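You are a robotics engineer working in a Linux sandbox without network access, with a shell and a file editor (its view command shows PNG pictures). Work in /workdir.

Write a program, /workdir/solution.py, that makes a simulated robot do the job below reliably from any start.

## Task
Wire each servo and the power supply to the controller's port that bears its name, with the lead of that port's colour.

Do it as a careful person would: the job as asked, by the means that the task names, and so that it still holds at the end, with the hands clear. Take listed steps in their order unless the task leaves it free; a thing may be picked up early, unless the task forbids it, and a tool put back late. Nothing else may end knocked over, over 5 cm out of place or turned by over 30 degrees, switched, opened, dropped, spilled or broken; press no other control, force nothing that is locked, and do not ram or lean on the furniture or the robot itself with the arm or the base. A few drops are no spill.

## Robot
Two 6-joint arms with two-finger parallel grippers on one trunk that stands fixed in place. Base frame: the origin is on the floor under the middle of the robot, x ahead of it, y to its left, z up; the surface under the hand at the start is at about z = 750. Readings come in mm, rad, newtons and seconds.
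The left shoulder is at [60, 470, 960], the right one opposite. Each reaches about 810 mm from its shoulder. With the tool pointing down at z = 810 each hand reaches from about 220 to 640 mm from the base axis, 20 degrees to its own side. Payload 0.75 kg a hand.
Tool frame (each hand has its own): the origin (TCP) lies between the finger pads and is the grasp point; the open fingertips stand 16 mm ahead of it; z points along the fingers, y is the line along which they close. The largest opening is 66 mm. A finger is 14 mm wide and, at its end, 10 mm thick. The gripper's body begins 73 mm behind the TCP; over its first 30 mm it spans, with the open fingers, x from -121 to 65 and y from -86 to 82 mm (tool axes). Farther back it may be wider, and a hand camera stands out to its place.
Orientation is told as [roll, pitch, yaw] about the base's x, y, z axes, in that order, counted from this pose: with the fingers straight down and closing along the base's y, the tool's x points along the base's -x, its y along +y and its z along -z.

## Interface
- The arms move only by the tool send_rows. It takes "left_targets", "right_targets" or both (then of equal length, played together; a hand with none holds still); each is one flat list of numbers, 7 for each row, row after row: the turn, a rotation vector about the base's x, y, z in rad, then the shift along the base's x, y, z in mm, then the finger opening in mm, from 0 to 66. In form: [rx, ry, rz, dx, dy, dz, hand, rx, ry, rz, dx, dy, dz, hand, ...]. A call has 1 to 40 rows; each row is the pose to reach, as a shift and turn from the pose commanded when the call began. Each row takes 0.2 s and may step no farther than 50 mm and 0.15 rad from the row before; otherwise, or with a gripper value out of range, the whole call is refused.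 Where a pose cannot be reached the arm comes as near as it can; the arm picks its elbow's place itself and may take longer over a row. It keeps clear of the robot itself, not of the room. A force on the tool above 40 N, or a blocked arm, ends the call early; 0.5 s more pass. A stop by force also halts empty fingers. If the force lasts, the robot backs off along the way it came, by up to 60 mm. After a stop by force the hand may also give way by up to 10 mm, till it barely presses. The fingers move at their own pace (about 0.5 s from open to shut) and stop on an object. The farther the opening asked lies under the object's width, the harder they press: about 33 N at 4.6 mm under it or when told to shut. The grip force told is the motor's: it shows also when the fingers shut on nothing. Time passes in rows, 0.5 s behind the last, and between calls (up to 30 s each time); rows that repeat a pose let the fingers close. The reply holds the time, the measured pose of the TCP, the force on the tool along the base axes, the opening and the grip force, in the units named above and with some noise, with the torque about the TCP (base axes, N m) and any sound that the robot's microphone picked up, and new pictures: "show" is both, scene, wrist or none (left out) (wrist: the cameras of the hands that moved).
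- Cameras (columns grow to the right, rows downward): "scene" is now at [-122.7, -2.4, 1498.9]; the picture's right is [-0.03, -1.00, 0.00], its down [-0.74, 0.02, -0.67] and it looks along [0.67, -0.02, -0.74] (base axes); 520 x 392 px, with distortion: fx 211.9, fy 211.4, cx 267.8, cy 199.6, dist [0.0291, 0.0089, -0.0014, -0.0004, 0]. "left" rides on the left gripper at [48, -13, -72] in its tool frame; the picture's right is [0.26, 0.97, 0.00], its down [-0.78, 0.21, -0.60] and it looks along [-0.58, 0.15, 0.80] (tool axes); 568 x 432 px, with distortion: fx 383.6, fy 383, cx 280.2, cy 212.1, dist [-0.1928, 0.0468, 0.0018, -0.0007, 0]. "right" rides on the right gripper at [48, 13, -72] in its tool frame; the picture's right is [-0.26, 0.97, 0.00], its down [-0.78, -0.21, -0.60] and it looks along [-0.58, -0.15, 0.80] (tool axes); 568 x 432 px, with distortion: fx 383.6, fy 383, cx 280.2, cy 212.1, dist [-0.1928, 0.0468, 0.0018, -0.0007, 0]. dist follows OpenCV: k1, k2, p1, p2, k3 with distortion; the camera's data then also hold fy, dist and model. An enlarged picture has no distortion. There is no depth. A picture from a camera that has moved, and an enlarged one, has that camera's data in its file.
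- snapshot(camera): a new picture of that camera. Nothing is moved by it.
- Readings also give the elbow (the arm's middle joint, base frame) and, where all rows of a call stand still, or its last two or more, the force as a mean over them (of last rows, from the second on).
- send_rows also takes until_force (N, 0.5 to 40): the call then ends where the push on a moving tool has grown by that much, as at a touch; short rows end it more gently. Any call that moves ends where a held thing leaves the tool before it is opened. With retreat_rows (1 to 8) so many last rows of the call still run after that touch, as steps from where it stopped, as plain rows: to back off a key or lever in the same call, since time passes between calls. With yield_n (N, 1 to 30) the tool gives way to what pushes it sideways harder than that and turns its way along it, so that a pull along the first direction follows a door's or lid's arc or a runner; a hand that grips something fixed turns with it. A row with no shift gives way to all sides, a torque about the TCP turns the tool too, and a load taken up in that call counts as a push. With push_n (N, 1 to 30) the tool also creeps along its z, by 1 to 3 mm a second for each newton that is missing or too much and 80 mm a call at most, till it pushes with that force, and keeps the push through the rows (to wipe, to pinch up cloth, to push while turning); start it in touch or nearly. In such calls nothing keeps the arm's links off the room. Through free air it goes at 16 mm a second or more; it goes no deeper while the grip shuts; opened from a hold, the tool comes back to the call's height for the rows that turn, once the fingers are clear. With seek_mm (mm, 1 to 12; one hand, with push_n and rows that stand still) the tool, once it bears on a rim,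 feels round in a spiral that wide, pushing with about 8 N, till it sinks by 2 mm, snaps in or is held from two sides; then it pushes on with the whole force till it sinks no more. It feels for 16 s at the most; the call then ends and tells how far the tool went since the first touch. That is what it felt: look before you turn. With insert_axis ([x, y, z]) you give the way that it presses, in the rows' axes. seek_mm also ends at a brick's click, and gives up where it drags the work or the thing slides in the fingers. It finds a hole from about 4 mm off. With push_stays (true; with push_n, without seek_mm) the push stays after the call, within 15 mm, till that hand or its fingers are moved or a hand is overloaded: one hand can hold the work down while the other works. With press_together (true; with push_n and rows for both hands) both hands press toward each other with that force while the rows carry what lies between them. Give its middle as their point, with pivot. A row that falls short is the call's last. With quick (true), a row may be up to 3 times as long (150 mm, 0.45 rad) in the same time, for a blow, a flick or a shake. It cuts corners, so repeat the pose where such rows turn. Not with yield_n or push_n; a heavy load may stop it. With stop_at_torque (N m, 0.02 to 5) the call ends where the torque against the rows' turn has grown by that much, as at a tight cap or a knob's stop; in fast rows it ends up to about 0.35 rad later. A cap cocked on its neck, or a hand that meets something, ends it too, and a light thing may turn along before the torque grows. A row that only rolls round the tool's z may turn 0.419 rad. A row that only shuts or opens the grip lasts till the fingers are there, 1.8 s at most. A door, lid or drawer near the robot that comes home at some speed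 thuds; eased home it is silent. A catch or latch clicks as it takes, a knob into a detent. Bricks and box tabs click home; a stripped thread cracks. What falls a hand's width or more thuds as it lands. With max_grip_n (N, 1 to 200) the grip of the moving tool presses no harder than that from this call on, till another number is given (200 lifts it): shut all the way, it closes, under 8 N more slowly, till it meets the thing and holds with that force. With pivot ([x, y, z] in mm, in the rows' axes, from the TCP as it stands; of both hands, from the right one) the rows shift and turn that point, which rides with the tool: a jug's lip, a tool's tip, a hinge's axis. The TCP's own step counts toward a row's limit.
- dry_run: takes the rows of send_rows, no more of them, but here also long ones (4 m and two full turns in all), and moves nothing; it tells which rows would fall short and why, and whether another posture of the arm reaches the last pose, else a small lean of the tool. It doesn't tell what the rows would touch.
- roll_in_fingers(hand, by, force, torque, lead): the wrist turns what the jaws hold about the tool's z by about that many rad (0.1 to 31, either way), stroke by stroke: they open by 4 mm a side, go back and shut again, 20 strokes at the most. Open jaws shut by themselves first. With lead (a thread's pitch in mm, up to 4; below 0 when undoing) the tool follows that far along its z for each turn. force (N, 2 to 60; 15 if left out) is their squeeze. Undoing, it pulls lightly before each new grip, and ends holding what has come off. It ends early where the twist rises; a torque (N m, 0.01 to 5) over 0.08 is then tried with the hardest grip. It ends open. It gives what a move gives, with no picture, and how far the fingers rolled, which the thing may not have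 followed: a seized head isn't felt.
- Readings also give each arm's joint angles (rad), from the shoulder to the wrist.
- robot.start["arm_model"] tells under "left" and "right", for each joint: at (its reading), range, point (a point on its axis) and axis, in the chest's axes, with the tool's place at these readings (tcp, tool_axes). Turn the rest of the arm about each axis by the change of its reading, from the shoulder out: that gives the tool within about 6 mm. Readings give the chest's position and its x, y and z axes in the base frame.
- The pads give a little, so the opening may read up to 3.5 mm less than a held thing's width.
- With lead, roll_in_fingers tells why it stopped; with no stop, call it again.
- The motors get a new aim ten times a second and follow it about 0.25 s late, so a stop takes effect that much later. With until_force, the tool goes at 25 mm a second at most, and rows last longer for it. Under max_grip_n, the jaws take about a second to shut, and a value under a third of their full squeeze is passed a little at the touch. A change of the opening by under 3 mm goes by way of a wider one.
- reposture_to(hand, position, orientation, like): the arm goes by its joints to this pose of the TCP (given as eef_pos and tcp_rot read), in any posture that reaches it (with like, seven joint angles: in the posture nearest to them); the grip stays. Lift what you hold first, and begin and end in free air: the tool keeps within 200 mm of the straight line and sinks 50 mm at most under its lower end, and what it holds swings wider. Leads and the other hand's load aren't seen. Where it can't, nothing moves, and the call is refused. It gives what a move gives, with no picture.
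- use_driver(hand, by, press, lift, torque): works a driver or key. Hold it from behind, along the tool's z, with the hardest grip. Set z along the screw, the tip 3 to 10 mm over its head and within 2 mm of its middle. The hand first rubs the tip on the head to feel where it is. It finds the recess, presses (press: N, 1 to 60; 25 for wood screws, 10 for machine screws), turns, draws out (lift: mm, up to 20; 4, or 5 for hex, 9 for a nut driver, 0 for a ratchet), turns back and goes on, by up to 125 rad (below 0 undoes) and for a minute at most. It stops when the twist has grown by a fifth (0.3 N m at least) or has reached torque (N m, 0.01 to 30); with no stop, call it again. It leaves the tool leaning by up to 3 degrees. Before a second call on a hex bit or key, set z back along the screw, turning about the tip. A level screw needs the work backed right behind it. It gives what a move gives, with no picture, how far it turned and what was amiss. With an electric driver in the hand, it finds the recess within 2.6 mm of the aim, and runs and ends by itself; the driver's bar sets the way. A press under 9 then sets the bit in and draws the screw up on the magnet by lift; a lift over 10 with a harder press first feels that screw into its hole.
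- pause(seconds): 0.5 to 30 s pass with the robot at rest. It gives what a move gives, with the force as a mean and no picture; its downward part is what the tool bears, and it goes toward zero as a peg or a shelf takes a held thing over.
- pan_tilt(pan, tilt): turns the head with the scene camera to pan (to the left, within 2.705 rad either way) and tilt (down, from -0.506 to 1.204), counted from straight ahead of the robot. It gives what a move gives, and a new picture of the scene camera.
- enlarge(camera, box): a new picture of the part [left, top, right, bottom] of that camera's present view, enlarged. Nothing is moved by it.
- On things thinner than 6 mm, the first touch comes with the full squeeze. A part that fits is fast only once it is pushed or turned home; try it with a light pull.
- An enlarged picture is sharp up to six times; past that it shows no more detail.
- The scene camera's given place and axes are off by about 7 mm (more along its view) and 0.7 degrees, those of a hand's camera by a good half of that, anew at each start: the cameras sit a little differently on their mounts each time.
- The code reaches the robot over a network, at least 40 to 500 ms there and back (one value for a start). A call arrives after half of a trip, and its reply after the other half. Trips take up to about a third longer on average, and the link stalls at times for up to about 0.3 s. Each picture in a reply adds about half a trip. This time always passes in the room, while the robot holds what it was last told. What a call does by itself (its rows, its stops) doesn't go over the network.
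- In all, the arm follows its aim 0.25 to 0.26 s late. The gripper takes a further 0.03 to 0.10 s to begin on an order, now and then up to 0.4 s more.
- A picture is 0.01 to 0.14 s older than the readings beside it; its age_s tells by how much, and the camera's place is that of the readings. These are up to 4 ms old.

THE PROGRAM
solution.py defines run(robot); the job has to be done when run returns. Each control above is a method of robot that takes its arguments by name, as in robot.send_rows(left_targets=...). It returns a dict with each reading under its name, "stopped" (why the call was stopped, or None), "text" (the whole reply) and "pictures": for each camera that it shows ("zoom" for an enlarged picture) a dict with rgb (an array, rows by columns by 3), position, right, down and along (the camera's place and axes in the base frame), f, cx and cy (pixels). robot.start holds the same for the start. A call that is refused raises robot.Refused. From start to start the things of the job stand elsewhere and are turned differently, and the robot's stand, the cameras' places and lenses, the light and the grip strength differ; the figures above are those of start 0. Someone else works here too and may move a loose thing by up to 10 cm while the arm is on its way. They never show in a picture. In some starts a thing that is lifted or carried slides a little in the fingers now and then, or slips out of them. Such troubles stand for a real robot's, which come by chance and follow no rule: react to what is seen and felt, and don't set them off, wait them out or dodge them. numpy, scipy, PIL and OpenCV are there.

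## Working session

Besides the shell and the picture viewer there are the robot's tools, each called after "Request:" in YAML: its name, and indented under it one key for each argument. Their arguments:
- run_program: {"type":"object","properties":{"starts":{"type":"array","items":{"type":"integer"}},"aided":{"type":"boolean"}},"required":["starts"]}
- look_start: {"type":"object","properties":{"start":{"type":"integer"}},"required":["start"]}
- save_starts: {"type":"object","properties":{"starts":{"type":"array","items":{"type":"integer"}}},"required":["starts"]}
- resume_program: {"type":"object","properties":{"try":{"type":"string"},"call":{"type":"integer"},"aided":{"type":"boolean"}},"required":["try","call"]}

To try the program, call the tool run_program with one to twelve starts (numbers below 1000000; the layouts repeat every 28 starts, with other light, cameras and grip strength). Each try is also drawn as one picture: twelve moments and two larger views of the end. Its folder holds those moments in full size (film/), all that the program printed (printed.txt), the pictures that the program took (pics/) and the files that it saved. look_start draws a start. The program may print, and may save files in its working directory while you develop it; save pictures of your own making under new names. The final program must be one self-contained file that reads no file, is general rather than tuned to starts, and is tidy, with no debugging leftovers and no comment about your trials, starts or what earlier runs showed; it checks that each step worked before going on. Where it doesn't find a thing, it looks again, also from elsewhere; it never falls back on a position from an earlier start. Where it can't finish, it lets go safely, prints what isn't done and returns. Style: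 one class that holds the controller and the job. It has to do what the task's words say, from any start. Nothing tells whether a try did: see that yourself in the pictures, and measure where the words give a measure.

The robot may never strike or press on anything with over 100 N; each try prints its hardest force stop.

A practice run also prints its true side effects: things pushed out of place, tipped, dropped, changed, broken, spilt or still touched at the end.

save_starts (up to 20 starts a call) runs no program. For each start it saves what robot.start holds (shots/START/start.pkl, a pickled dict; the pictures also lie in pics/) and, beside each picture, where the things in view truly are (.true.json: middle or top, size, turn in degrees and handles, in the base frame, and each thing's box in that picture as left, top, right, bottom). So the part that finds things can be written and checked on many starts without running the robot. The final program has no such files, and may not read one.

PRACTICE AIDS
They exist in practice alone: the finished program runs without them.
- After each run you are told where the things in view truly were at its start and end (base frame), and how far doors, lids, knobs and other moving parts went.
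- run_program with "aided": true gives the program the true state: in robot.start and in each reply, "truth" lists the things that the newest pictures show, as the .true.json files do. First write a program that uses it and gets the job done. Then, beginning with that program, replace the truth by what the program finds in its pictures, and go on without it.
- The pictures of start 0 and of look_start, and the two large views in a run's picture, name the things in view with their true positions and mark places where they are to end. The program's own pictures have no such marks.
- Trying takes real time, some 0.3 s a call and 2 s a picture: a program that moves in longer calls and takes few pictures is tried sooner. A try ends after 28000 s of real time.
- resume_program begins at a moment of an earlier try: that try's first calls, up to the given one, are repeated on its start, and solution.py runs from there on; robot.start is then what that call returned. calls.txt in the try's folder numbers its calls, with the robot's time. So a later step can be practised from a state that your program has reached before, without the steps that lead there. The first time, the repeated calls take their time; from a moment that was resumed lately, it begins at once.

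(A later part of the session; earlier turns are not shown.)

View /workdir/view/m.png

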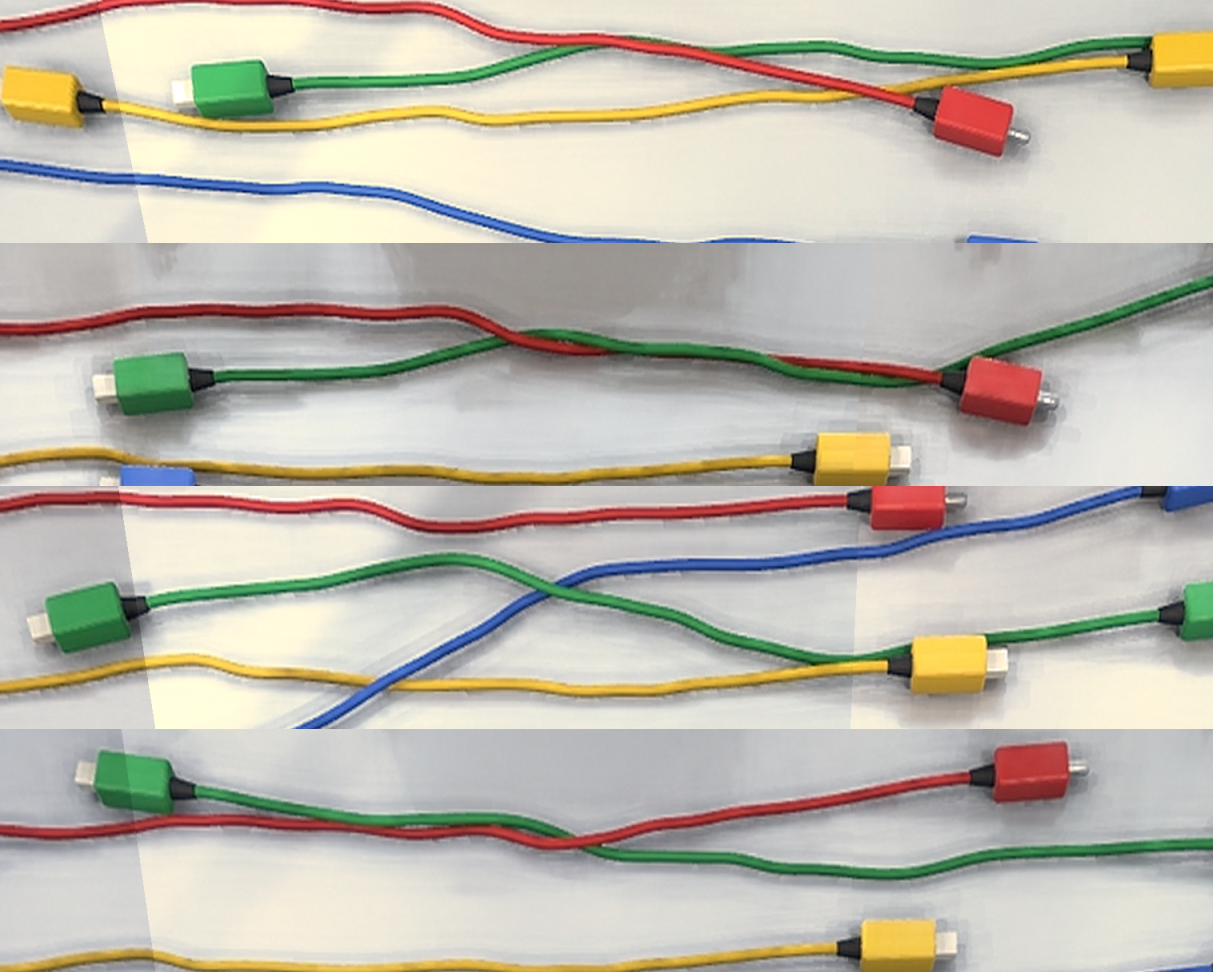

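```bash
cd /workdir && wc -l dev/*.py && cat dev/p1_geometry.py
```

```text
   32 dev/base.py
   42 dev/devlog.py
  395 dev/p1_geometry.py
  210 dev/p2_scene.py
  178 dev/p3_arm.py
  695 dev/p4_job.py
 1552 total
"""Wire the servos and the power supply to the controller's ports of the same names.

All lengths are in mm and all poses are 4 x 4 matrices. The work is done in the rail's frame: its
origin is on the table under the middle of the controller's front, x points into the sockets, y to
the left and z up. A plug's frame is in the middle of its body, with x toward its nose.
"""
from functools import cache
from itertools import combinations, permutations, product
from types import SimpleNamespace as Record

import cv2
import numpy as np
from scipy.linalg import block_diag
from scipy.ndimage import gaussian_filter1d, maximum_filter1d
from scipy.spatial import ConvexHull, KDTree
from scipy.spatial.transform import Rotation

HANDS = {"left": 1, "right": -1}
HUES = {"red": 358.0, "yellow": 47.0, "green": 135.0, "blue": 222.0}
X, Y, Z = np.eye(3)
TOOL_DOWN = np.diag([-1.0, 1.0, -1.0])
TABLE_Z = 750.0

# The parts.
PORT_PITCH = 42.0
PORT_LABEL, DEVICE_LABEL, LABEL_HEIGHT = 39.25, 46.25, 15.35
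SOCKET_Z, LABEL_Z, TOP_Z, HORN_Z = 46.2, 70.4, 84.3, 98.0
TOP_LABEL_X, PLATE_X, PLATE_Z, HORN_X, RAIL_DEPTH = 10.7, -7.0, 9.0, 18.0, 75.0
SLOT_RIM, ROUND_RIM, ROUND_HOLE = (5.43, 3.32), 3.55, 3.2
BODY, BODY_ROUNDING = np.array([15.0, 8.0, 6.5]), 2.3
NOSE, SLEEVE, CABLE_LENGTH, CABLE_THICKNESS, DROOP_LENGTH = 8.5, 10.0, 425.0, 4.5, 165.0
SEATED_X = -14.6
LEAD_LENGTH = CABLE_LENGTH + 2 * (BODY[0] + SLEEVE)
ROLLS = (0, 90, 30, -30, 60, -60)

# The arm, and the hand in the tool's frame.
ARM_LENGTH, WRIST_LENGTH = 606.0, 199.8
CAMERA_MOUNT = np.array([48.2, -12.7, -72.6])
TIP_Z, TIP_HALF_WIDTH = 16.0, 4.84

# The work space.
TABLE_XS, TABLE_YS = np.arange(-320.0, 70), np.arange(-500.0, 960)
TABLE_FRONT, TABLE_RIGHT = -215.0, -385.0
LANES, BERTH_Y = (-155.0, -105.0, -55.0), 905.0
CARRY_Z, SAFE_Z, HOVER = 78.0, 145.0, 58.0
RESTS = {"left": (260, 800, TABLE_Z + 260), "right": (300, -460, TABLE_Z + 260)}
BASE_FRONT, BASE_TOP = 170.0, 840.0
PLUG_PITCHES, MOVE_PITCHES, MOST_LEAN = (13, 18, 23, 28, 33), (-12, 0, 11, 22, 33), np.radians(48)
TOUCH_FORCE, MOST_STEPS = 8.0, 40


def unit(v):
    return v / np.linalg.norm(v, axis=-1, keepdims=True)


def turn(vector):
    return Rotation.from_rotvec(vector).as_matrix()


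def pose(rotation=None, position=(0, 0, 0)):
    result = np.eye(4)
    result[:3, :3] = np.eye(3) if rotation is None else rotation
    result[:3, 3] = position
    return result


def inverse(frame):
    return pose(frame[:3, :3].T, -frame[:3, :3].T @ frame[:3, 3])


def carry(frame, points):
    """Points given in a frame, or in each of a stack of frames, as seen from outside it."""
    origin = frame[:3, 3] if frame.ndim == 2 else frame[:, None, :3, 3]
    return np.asarray(points) @ frame[..., :3, :3].swapaxes(-1, -2) + origin


def shifted(frame, shift):
    return pose(frame[:3, :3], frame[:3, 3] + shift)


def nudged(frame, twist):
    """A frame turned about its origin by twist[:3] and shifted by twist[3:], in outer axes."""
    return pose(turn(twist[:3]) @ frame[:3, :3], frame[:3, 3] + twist[3:])


def twist_between(start, end):
    rotation = Rotation.from_matrix(end[:3, :3] @ start[:3, :3].T).as_rotvec()
    return np.r_[rotation, end[:3, 3] - start[:3, 3]]


def heading(frame):
    return np.arctan2(frame[1, 0], frame[0, 0])


def roll_of(frame):
    return np.arctan2(frame[2, 1], frame[2, 2])


def rolled(frame, angle):
    return frame @ pose(turn(angle * X))


def spread(degrees, millimetres):
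    """Standard deviations of a twist."""
    return np.r_[np.radians(np.broadcast_to(degrees, 3)), np.broadcast_to(millimetres, 3)]


def easing(count):
    """A column of shares of a move that comes to rest very gently, as the joints then stop in the same place."""
    time = np.arange(1, count + 1)[:, None] / count
    return 1 - (1 - time) ** 3 * (1 + 3 * time)


def path_through(poses):
    """Poses at most 25 mm and 5 degrees apart on the straight ways from each of these to the next."""
    path = []
    for start, end in zip(poses, poses[1:]):
        twist = twist_between(start, end)
        count = int(max(np.linalg.norm(twist[:3]) / np.radians(5), np.linalg.norm(twist[3:]) / 25)) + 1
        path += [nudged(start, twist * (k + 1) / count) for k in range(count)]
    return path


def box_corners(low, high):
    return np.array(list(product(*zip(low, high))), float)


def hidden(eye, points, solids):
    """Which points lie behind one of the convex solids, each given by its corners."""
    result = np.zeros(len(points), bool)
    for corners in solids:
        planes = ConvexHull(corners).equations
        outside = planes[:, :3] @ eye + planes[:, 3]
        rate = (points - eye) @ planes[:, :3].T
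        crossing = -outside / np.where(np.abs(rate) < 1e-9, 1e-9, rate)
        enter = np.where(rate < 0, crossing, 0).max(1)
        leave = np.where(rate >= 0, crossing, 1).min(1)
        result |= enter < leave
    return result


def finger_solids(opening, margin=0.0):
    """The corners of both fingers in the tool's frame."""
    corners = []
    for z, front, back, inner, outer in ((TIP_Z, -TIP_HALF_WIDTH, TIP_HALF_WIDTH, 0, 2.6),
                                         (-42, -26, 26, 5.5, 30), (-58, -32, 26, 7, 31)):
        corners += product((front - margin, back + margin),
                           (opening / 2 + inner - margin, opening / 2 + outer + margin), [z + margin])
    return [np.array(corners) * [1, side, 1] for side in (1, -1)]


@cache
def hand_points(opening):
    """Points on the outline of the fingers, their slide and the camera, in the tool's frame."""
    solids = finger_solids(opening) + [box_corners((-34, -86, -103), (30, 86, -73)),
                                       box_corners((33, -28, -90), (66, 28, -60)),
                                       box_corners((-124, -25, -150), (-70, 25, -100))]
    share = np.linspace(0, 1, 9)[:, None, None, None]
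    return np.unique(np.concatenate([(s[:, None] * share + s[None] * (1 - share)).reshape(-1, 3)
                                     for s in solids]).round(1), axis=0)


# Pictures. A view holds a white-balanced picture, its lens and the camera's pose.

def make_view(picture):
    rgb = picture["rgb"].astype(np.float32)
    sample = rgb[::3, ::3].reshape(-1, 3)
    sample = sample[(sample.max(1) < 250) & (sample.min(1) > 35) & (sample.min(1) > 0.55 * sample.max(1))]
    if len(sample) > 50:
        rgb = np.minimum(rgb / np.median(sample / sample.mean(1, keepdims=True), axis=0), 255)
        rgb[picture["rgb"].min(2) > 235] = 255
    axes = Rotation.from_matrix(np.array([picture["right"], picture["down"], picture["along"]]).T)
    return Record(rgb=rgb.astype(np.float32), pose=pose(axes.as_matrix(), picture["position"]),
                  focal=np.array([picture["f"], picture.get("fy", picture["f"])]),
                  centre=np.array([picture["cx"], picture["cy"]]),
                  dist=np.array(picture.get("dist", np.zeros(5)), float))


def seen_from(view, camera):
    return Record(**{**vars(view), "pose": camera})


def project(view, points):
    """Pixels of points; those behind the camera or far to its side come out as -1000."""
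    x, y, depth = np.tensordot(view.pose[:3, :3], np.asarray(points) - view.pose[:3, 3], (0, -1))
    x, y = x / np.maximum(depth, 1e-3), y / np.maximum(depth, 1e-3)
    r2 = x * x + y * y
    if view.dist.any():
        k1, k2, p1, p2, k3 = view.dist
        radial = 1 + r2 * (k1 + r2 * (k2 + r2 * k3))
        x, y = x * radial + 2 * p1 * x * y + p2 * (r2 + 2 * x * x), y * radial + p1 * (r2 + 2 * y * y) + 2 * p2 * x * y
    return np.stack([np.where(r2 < 3, bent * focal + centre, -1000.0)
                     for bent, focal, centre in zip((x, y), view.focal, view.centre)], -1)


def in_picture(view, pixels, border=0):
    size = np.array(view.rgb.shape[1::-1]) - 1
    return ((pixels >= border) & (pixels <= size - border)).all(-1)


def sample(image, pixels, smooth=cv2.INTER_LINEAR):
    """Values of an image at a two-dimensional array of pixels."""
    return cv2.remap(image, pixels.astype(np.float32), None, smooth, borderMode=cv2.BORDER_REPLICATE)


def mosaic(views, points):
    """The colours at a grid of points, each from the view that has it most in its middle."""
    result = np.zeros(points.shape, np.float32)
    best = np.full(points.shape[:2], 1.0)
    for view in views:
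        pixels = project(view, points)
        off_middle = np.abs(pixels / (np.array(view.rgb.shape[1::-1]) - 1) * 2 - 1).max(-1)
        better = off_middle < best
        result[better], best[better] = sample(view.rgb, pixels, cv2.INTER_CUBIC)[better], off_middle[better]
    return np.clip(result, 0, 255)


def grid(first, second, axes=(X, Y), origin=(0, 0, 0)):
    return np.asarray(origin) + first[:, None, None] * axes[0] + second[None, :, None] * axes[1]


def colour_masks(rgb):
    hue, saturation, value = cv2.split(cv2.cvtColor(rgb, cv2.COLOR_RGB2HSV))
    vivid = (saturation > 0.33) & (saturation * value > 32)
    return {name: vivid & (np.abs((hue - middle + 180) % 360 - 180) < (23 if middle % 358 < 90 else 35))
            for name, middle in HUES.items()}


def tint(colour):
    """Weights of the three channels that respond to a colour and not to grey."""
    rgb = cv2.cvtColor(np.float32([[[HUES[colour], 1, 1]]]), cv2.COLOR_HSV2RGB)[0, 0]
    return unit(rgb - rgb.mean())


GREY = np.ones(3) / np.sqrt(3)


# Outlines. A row holds a point of an edge, its direction, the way to its brighter side, the
# weights of the channels in which it is brighter, and 1 if it is a thin bright line instead.

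def edge(start, end, inward, weights, spacing=2.0, line=0):
    start, end = np.asarray(start, float), np.asarray(end, float)
    count = max(3, int(np.linalg.norm(end - start) / spacing))
    points = start + np.linspace(0.1, 0.9, count)[:, None] * (end - start)
    return np.c_[points, np.tile(np.r_[unit(end - start), inward, weights, line], (count, 1))]


def rectangle(middle, half_u, half_v, weights, spacing=2.0, line=0):
    return np.vstack([edge(middle + u - v, middle + u + v, -unit(u), weights, spacing, line)
                      for u, v in ((half_u, half_v), (-half_u, half_v), (half_v, half_u), (-half_v, half_u))])


def socket_outline(socket):
    middle = np.array([0, socket.y, SOCKET_Z])
    if not socket.round:
        return rectangle(middle, SLOT_RIM[0] * Y, SLOT_RIM[1] * Z, GREY, 0.8, not socket.pale)
    angles = np.linspace(0, 2 * np.pi, 28, endpoint=False)[:, None]
    outward = np.cos(angles) * Y + np.sin(angles) * Z
    radius = ROUND_HOLE if socket.pale else ROUND_RIM
    return np.c_[middle + radius * outward, np.cross(X, outward), outward,
                 np.tile(np.r_[GREY, not socket.pale], (len(angles), 1))]


def label_outline(socket, with_top=True):
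    half_width = (PORT_LABEL if socket.port else DEVICE_LABEL) / 2 * Y
    weights = tint(socket.colour) if socket.port else GREY
    front = rectangle(np.array([0, socket.y, LABEL_Z]), half_width, LABEL_HEIGHT / 2 * Z, weights)
    top = rectangle(np.array([TOP_LABEL_X, socket.y, TOP_Z]), half_width, LABEL_HEIGHT / 2 * X, weights)
    return np.vstack([front, top]) if with_top else front


def finger_outline(opening):
    rows = []
    for side in (1, -1):
        mirror, gap = np.array([1, side, 1]), opening / 2 * Y
        for start, end, inward, spacing in (
                ((TIP_HALF_WIDTH, 0.08, TIP_Z), (-TIP_HALF_WIDTH, 0.08, TIP_Z), Y, 0.8),
                ((-TIP_HALF_WIDTH, 0.08, TIP_Z), (-17.68, 3.65, -20), Y, 2.5),
                ((TIP_HALF_WIDTH, 2.55, TIP_Z), (10.42, 13.22, -10), unit(-X - 0.3 * Y), 2.0)):
            rows.append(edge((start + gap) * mirror, (end + gap) * mirror, inward * mirror, -GREY, spacing))
    return np.vstack(rows)


def plug_outline(eye, colour):
    """The contour of a plug's body as seen from a point of its own frame."""
    core, rows = BODY - BODY_ROUNDING, []
    for along, (a, b) in enumerate(((1, 2), (0, 2), (0, 1))):
        for sign_a, sign_b in product((1, -1), repeat=2):
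            if (sign_a * eye[a] > BODY[a]) != (sign_b * eye[b] > BODY[b]):
                middle, half = np.zeros(3), np.eye(3)[along] * core[along]
                middle[[a, b]] = sign_a * core[a], sign_b * core[b]
                outward = unit(np.cross(half, middle - eye))
                outward *= np.sign(outward @ middle)
                middle += BODY_ROUNDING * outward
                rows.append(edge(middle - half, middle + half, -outward, tint(colour), 1.0))
    rows = np.vstack(rows)
    sleeve = box_corners((-BODY[0] - SLEEVE - 20, -4.5, -4.5), (-BODY[0], 4.5, 4.5))
    return rows[~hidden(eye, rows[:, :3], [sleeve])]


def contrast(view, outline, frames, width):
    """How well an outline, at each of the frames, parts the bright from the dark."""
    points = outline[:, :3] + np.array([width, -width])[:, None, None] * outline[:, 6:9]
    pixels = project(view, carry(frames, points[:, None]))
    steps = ((sample(view.rgb, pixels[0]) - sample(view.rgb, pixels[1])) * outline[:, 9:12]).sum(-1)
    return (np.clip(steps, -45, 45) * in_picture(view, pixels).all(0)).mean(1)


def search(view, outline, frame, sigma, width, seed=0):
    """The pose near a frame at which an outline fits best, by sampling ever more narrowly."""
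    outline = outline[outline[:, 12] == 0]
    outline = outline[::1 + len(outline) // 250]
    random, mean, covariance = np.random.default_rng(seed), np.zeros(6), np.eye(6)
    pivot = carry(frame, outline[:, :3].mean(0))
    for shrink in np.linspace(1, 0.4, 9):
        draws = random.multivariate_normal(mean, covariance, 1200)
        frames = np.tile(np.eye(4), (len(draws), 1, 1))
        turns = turn(draws[:, :3] * sigma[:3])
        frames[:, :3, :3] = turns @ frame[:3, :3]
        frames[:, :3, 3] = turns @ (frame[:3, 3] - pivot) + pivot + draws[:, 3:] * sigma[3:]
        scores = contrast(view, outline, frames, width * shrink) - 0.08 * (draws ** 2).sum(1)
        order = np.argsort(-scores)[:30]
        mean, covariance = draws[order].mean(0), 1.3 * np.cov(draws[order].T) + 1e-3 * np.eye(6)
    return frames[order[0]]


def measure_edges(view, outline, frame, reach):
    """Where the picture has an outline's edges, looking up to reach mm to either side of them."""
    points = carry(frame, outline[:, :3])
    pixels = project(view, points)
    along = project(view, points + 0.1 * outline[:, 3:6] @ frame[:3, :3].T) - pixels
    along /= np.linalg.norm(along, axis=1, keepdims=True) + 1e-9
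    normal = along[:, ::-1] * [-1, 1]
    scale = 10 * ((project(view, points + 0.1 * outline[:, 6:9] @ frame[:3, :3].T) - pixels) * normal).sum(1)
    normal, scale = normal * np.sign(scale)[:, None], np.abs(scale)
    line = outline[:, 12] > 0
    usable = in_picture(view, pixels, 4) & (scale > np.where(line, 1.0, 0.4))
    if not usable.any():
        return None
    pixel_scale = np.median(scale[usable])
    blur = max(0.7, 0.15 * pixel_scale)
    span = max(2.0, reach * pixel_scale)
    offsets = np.arange(-span - 4 * blur, span + 4 * blur, blur / 3)
    strip = pixels[:, None] + offsets[None, :, None] * normal[:, None]
    colours = sum(sample(view.rgb, strip + k * blur * along[:, None], cv2.INTER_CUBIC) for k in (-1.5, 0, 1.5))
    profile = (colours * outline[:, None, 9:12]).sum(-1) / 3
    response = np.where(line[:, None], -50 * gaussian_filter1d(profile, 5, order=2, truncate=7),
                        7.5 * gaussian_filter1d(profile, 3, order=1))
    peaks = (response == maximum_filter1d(response, 5)) & (np.abs(offsets) <= span)
    rows = np.arange(len(outline))
    ranked = peaks * response * np.exp(-(offsets / span) ** 2)
    at = np.clip(ranked.argmax(1), 1, len(offsets) - 2)
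    before, peak, after = (response[rows, at + k] for k in (-1, 0, 1))
    offset = offsets[at] + blur / 6 * (before - after) / np.minimum(before - 2 * peak + after, -1e-6)
    found = usable & peaks[rows, at] & (peak > 9)
    return Record(points=outline[found, :3], pixels=(pixels + offset[:, None] * normal)[found],
                  normal=normal[found], scale=pixel_scale, usable=usable.sum())


def fit(views, outline_of, frame, sigma, reach, guess=None):
    """Refine a thing's pose on its edges; outline_of(view, pose) gives those that can be seen.

    The pose is expected within sigma of the frame. The result holds the pose, the information
    that the pictures give on it, and the number and share of the edge points that agree with it.
    """
    prior, current = np.diag(sigma ** -2.0), frame if guess is None else guess
    result = Record(pose=current, information=np.zeros((6, 6)), count=0, share=0.0)
    probes = np.diag(spread(0.01, 0.01))
    for reach in reach * np.array([1, 0.8, 0.55, 0.35, 0.25, 0.25]):
        seen = [(view, outline_of(view, current)) for view in views]
        seen = [(view, measure_edges(view, outline, current, max(reach, 0.6))) for view, outline in seen if len(outline)]
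        seen = [(view, edges) for view, edges in seen if edges and len(edges.points)]
        if not seen:
            return result

        def misses(trial):
            return np.concatenate([((project(view, carry(trial, edges.points)) - edges.pixels) * edges.normal).sum(1)
                                   for view, edges in seen])

        scale = np.concatenate([np.full(len(edges.points), edges.scale) for _, edges in seen])
        noise = np.maximum(0.5, 0.15 * scale)
        tolerance = np.maximum(noise, 0.3 * reach * scale)
        miss = misses(current)
        slopes = np.array([(misses(nudged(current, probe)) - miss) / probe.sum() for probe in probes]).T
        offset, step = twist_between(frame, current), np.zeros(6)
        for _ in range(8):
            agreement = 1 / (1 + ((miss + slopes @ step) / tolerance) ** 2) ** 2
            weights = agreement / (2 * noise) ** 2
            information = slopes.T @ (slopes * weights[:, None])
            step = -np.linalg.solve(information + prior, slopes.T @ (weights * miss) + prior @ offset)
        current = nudged(current, step)
        count = int((np.abs(miss + slopes @ step) < 2 * noise).sum())
        result = Record(pose=current, information=information, count=count,
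                        share=count / sum(edges.usable for _, edges in seen))
    return result
```

```bash
cd /workdir && cat dev/p3_arm.py
```

```text
from p2_scene import *  # dev


# The arms. Their readings are off the true pose by an error that depends on the posture; it is
# learnt, as a Gaussian process, from pictures of the rail.

def arm_lines(shoulder, tool):
    """A point on each joint's axis and the axis itself, for a tool pose reached with the elbow up."""
    wrist = tool[:3, 3] - WRIST_LENGTH * tool[:3, 2]
    span = wrist - shoulder
    across, fold = unit(np.cross(Z, span)), min(1.0, np.linalg.norm(span) / ARM_LENGTH)
    forearm = fold * unit(span) + np.sqrt(1 - fold ** 2) * np.cross(across, unit(span))
    return (np.array([shoulder, shoulder, wrist - ARM_LENGTH / 2 * forearm, wrist, wrist, wrist]),
            np.array([Z, across, across, forearm, unit(np.cross(forearm, tool[:3, 2])), tool[:3, 2]]))


def stretch(shoulder, tool):
    """Up to 0 while an arm is well bent, 1 where it is nearly straight."""
    return (np.linalg.norm(tool[:3, 3] - WRIST_LENGTH * tool[:3, 2] - shoulder, axis=-1) - 545) / 42


def strain(shoulder, tool):
    """0 for a tool pose that an arm reaches with ease, over 1 for one that it should not try."""
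    _, across, _, forearm, hinge, fingers = arm_lines(shoulder, tool)[1]
    bend = np.arccos(forearm @ fingers)
    swing = np.arctan2(-tool[0, 1], tool[1, 1]) - np.arctan2(-across[0], across[1])
    roll = np.arctan2(-hinge @ tool[:3, 0], hinge @ tool[:3, 1])
    roll = swing + (roll - swing + np.pi) % (2 * np.pi) - np.pi
    return max(0.0, stretch(shoulder, tool), (0.65 - bend) / 0.3, (bend - 1.85) / 0.2, (abs(roll) - 2.6) / 0.3)


def posture_of(shoulder, tool):
    """A posture's place among others, and the tool's twists from likely joint offsets, sag and misplacements."""
    tcp, (points, axes) = tool[:3, 3], arm_lines(shoulder, tool)
    joints = np.r_[axes.T, np.cross(axes, tcp - points).T] * np.radians(1.5)
    levers = np.cross(axes, tcp - 100 * tool[:3, 2] - points)[:, 2] / [400, 400, 300, 100, 100, 100]
    rail = np.block([[np.eye(3), np.zeros((3, 3))], [np.cross(np.eye(3), tcp).T, np.eye(3)]])
    camera = np.kron(np.eye(2), tool[:3, :3])
    return Record(place=np.r_[tcp / 250, tool[:3, :3].ravel()],
                  causes=np.c_[joints, joints * levers, rail * spread((0.3, 0.3, 0.5), (8, 10, 2)), camera * spread(0.4, 3)])


def kinship(first, second):
    """The covariance of the errors in two lists of postures."""
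    apart = np.array([a.place for a in first])[:, None] - np.array([b.place for b in second])
    return (np.vstack([a.causes for a in first]) @ np.vstack([b.causes for b in second]).T
            + np.kron(np.exp(-(apart ** 2).sum(-1)), np.diag(spread(0.3, 1.0) ** 2)))


def expected_error(posture, lessons):
    """The error in a posture and its standard deviation; lessons are postures with a measured error."""
    own = kinship([posture], [posture])
    if not lessons:
        return np.zeros(6), np.sqrt(np.diag(own))
    link = kinship(lessons, [posture])
    gain = np.linalg.solve(kinship(lessons, lessons) + block_diag(*(lesson.noise for lesson in lessons)), link).T
    return gain @ np.concatenate([lesson.error for lesson in lessons]), np.sqrt(np.diag(own - gain @ link))


# Grips.

def gripping(pitch, lean=0.0, skew=0.0, along=2.0):
    """The tool's pose in a plug's frame. Angles are in degrees; with pitch the fingers point toward the nose."""
    rotation = Rotation.from_euler("ZXY", (skew, lean, -pitch), degrees=True).as_matrix() @ TOOL_DOWN
    return pose(rotation, turn(np.radians(skew) * Z) @ (along, 0, -3.2) - TIP_Z * rotation[:, 2])


@cache
def grips(pitches):
    """Ways to take a plug. A skewed grip turns the plug as it shuts; a high one stays above other cables."""
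    result = []
    placings = [(0, along) for along in (1, -3, -7, 6)] + [(skew, 0) for skew in (15, -15, 30, -30, 45, -45)]
    for pitch, lean, (skew, along), high in product(pitches, (0, 8, -8), placings, (False, True)):
        angle = np.radians(abs(skew))
        result.append(Record(pose=gripping(pitch, lean, skew, along), settled=gripping(pitch, 0, 0, along),
                             floor=CABLE_THICKNESS + 0.5 if high else 0.8,
                             opening=(2 * BODY[1] + 14 * np.sin(angle)) / np.cos(angle) + 9,
                             par=(pitch, lean, skew, along, high),  # dev
                             cost=abs(pitch - 18) / 40 + abs(lean) / 10 + (skew / 35) ** 2 + abs(skew) / 100
                             + abs(along - 1) / 15 + 0.8 * high))
    return result


@cache
def pinches():
    """Ways to take a piece of cable."""
    return [Record(pose=shifted(gripping(pitch, 0, skew, 0), -3 * Z), floor=-0.4, opening=18 + abs(skew) / 4,
                   par=(pitch, 0, skew, "pinch"),  # dev
                   cost=abs(pitch) / 40 + (skew / 50) ** 2)
            for pitch, skew in product((0, 15, -15, 30), (0, 25, -25, 50, -50))]


def tool_for(place, grip):
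    """The tool's pose for a grip on a thing, raised if need be to keep the hand above the grip's floor."""
    tool = place @ grip.pose
    return shifted(tool, max(0.0, grip.floor - carry(tool, hand_points(round(grip.opening)))[:, 2].min()) * Z)


def on_its_side(plug):
    return abs(plug[2, 1]) > abs(plug[2, 2])


def upright(plug, tilt=1.0):
    """A plug's pose, rolled so that z is its most upward axis, with a share of its tilt if that is marked."""
    level = pose(turn(heading(plug) * Z), plug[:3, 3])
    twist = twist_between(level, rolled(plug, -np.pi / 2 * round(roll_of(plug) / (np.pi / 2))))
    return nudged(level, tilt * twist) if np.linalg.norm(twist[:3]) > np.radians(7) else level


def squared(plug):
    """A plug's pose in the tool's frame once the fingers have shut on two of its sides."""
    nose = unit(plug[:3, 0] * (1, 0, 1))
    flat = pose(np.c_[nose, Y, np.cross(nose, Y)], plug[:3, 3] * (1, 0, 1))
    return rolled(flat, np.pi / 2 * round(roll_in_fingers(plug) / (np.pi / 2)))


def roll_in_fingers(plug):
    """The roll of a plug, given in the tool's frame, while the fingers shut along a level line."""
    return np.arctan2(-plug[1, 2], plug[1, 1])


def fitting_roll(plug, socket):
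    """The roll nearest to that of a held plug with which it goes into a socket."""
    return roll_in_fingers(plug) if socket.round else np.pi * round(roll_in_fingers(plug) / np.pi)


def drawn_back(tool, distance):
    return shifted(tool, -distance * tool[:3, 2])


def obstacles(sockets):
    """The low and high corners of the rail's plate, what stands on it, and the plugs in the sockets."""
    ends = [socket.y for socket in sockets]
    boxes = [((PLATE_X, min(ends) - 65, 0), (RAIL_DEPTH, max(ends) + 65, PLATE_Z))]
    for socket in sockets:
        half = 52 if socket.pale else 29
        boxes.append(((0, socket.y - half, 0), (RAIL_DEPTH, socket.y + half, TOP_Z)))
        if not (socket.port or socket.pale):
            boxes.append(((HORN_X, socket.y - 16, 0), (RAIL_DEPTH, socket.y + 16, HORN_Z)))
        if socket.taken:
            boxes.append(((-60, socket.y - BODY[1], SOCKET_Z - 8), (0, socket.y + BODY[1], SOCKET_Z + BODY[2])))
    return np.array(boxes).transpose(1, 0, 2)


def clearance(tool, opening, boxes):
    """How far the hand stays from the boxes."""
    points = carry(tool, hand_points(round(opening)))
    points = points[(points[:, 2] < HORN_Z + 10) & (points[:, 0] > -70), None]
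    boxes = boxes[:, (boxes[0, :, 1] < tool[1, 3] + 130) & (boxes[1, :, 1] > tool[1, 3] - 130)]
    return np.sqrt(((points - np.clip(points, *boxes)) ** 2).sum(-1).min(initial=100.0))


def crowding(tool, grip, points):
    """How much of the leads is where the fingers come down and shut; raised cable counts for more."""
    x, y, z = carry(inverse(tool), points).T
    behind, slack = np.maximum(TIP_Z - z, 0), 1.5 + points[:, 2] / 6
    met = ((np.abs(x) < TIP_HALF_WIDTH + 0.3 * behind + slack) & (np.abs(y) < grip.opening / 2 + 0.47 * behind + slack)
           & (points[:, 2] + CABLE_THICKNESS / 2 > grip.floor))
    return (points[met, 2] + 8).sum() / 80


def exposure(spots, points):
    """How badly a plug would lie at each spot: near cables, near the rail or near the table's edges."""
    near = np.exp(-((spots[:, None, :2] - points[:, :2]) ** 2).sum(-1) / 26 ** 2) @ (points[:, 2] + 6) / 300
    return (near + np.interp(spots[:, 0], (-300, TABLE_FRONT + 45, -130, -75, 100), (25, 1, 0, 0, 15))
            + np.maximum(0, TABLE_RIGHT + 95 - spots[:, 1]) / 15)


def pulls(plug, piece, points):
    """Ways along the table to draw a plug by a piece of its cable, and the cost of each."""
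    bearings = heading(piece) + np.radians(np.arange(90, 271, 15))
    ways = np.concatenate([np.c_[np.cos(bearings), np.sin(bearings), 0 * bearings] * length for length in (35, 55, 80, 110)])
    tail, lengths = (plug[:3, 3] - piece[:3, 3]) * (1, 1, 0), np.linalg.norm(ways, axis=1)
    spots = piece[:3, 3] + ways + unit(tail - ways) * np.linalg.norm(tail)
    raised = points[points[:, 2] > piece[2, 3] + 7, :2] - piece[:2, 3]
    nearest = np.clip(ways[:, :2] @ raised.T / lengths[:, None] ** 2, 0, 1)[..., None] * ways[:, None, :2]
    in_the_way = (np.linalg.norm(nearest - raised, axis=-1) < 20).sum(1) / 2
    return ways, exposure(spots, points) + in_the_way + lengths / 150 + np.maximum(0, 30 - np.linalg.norm(spots - plug[:3, 3], axis=1)) / 8
```

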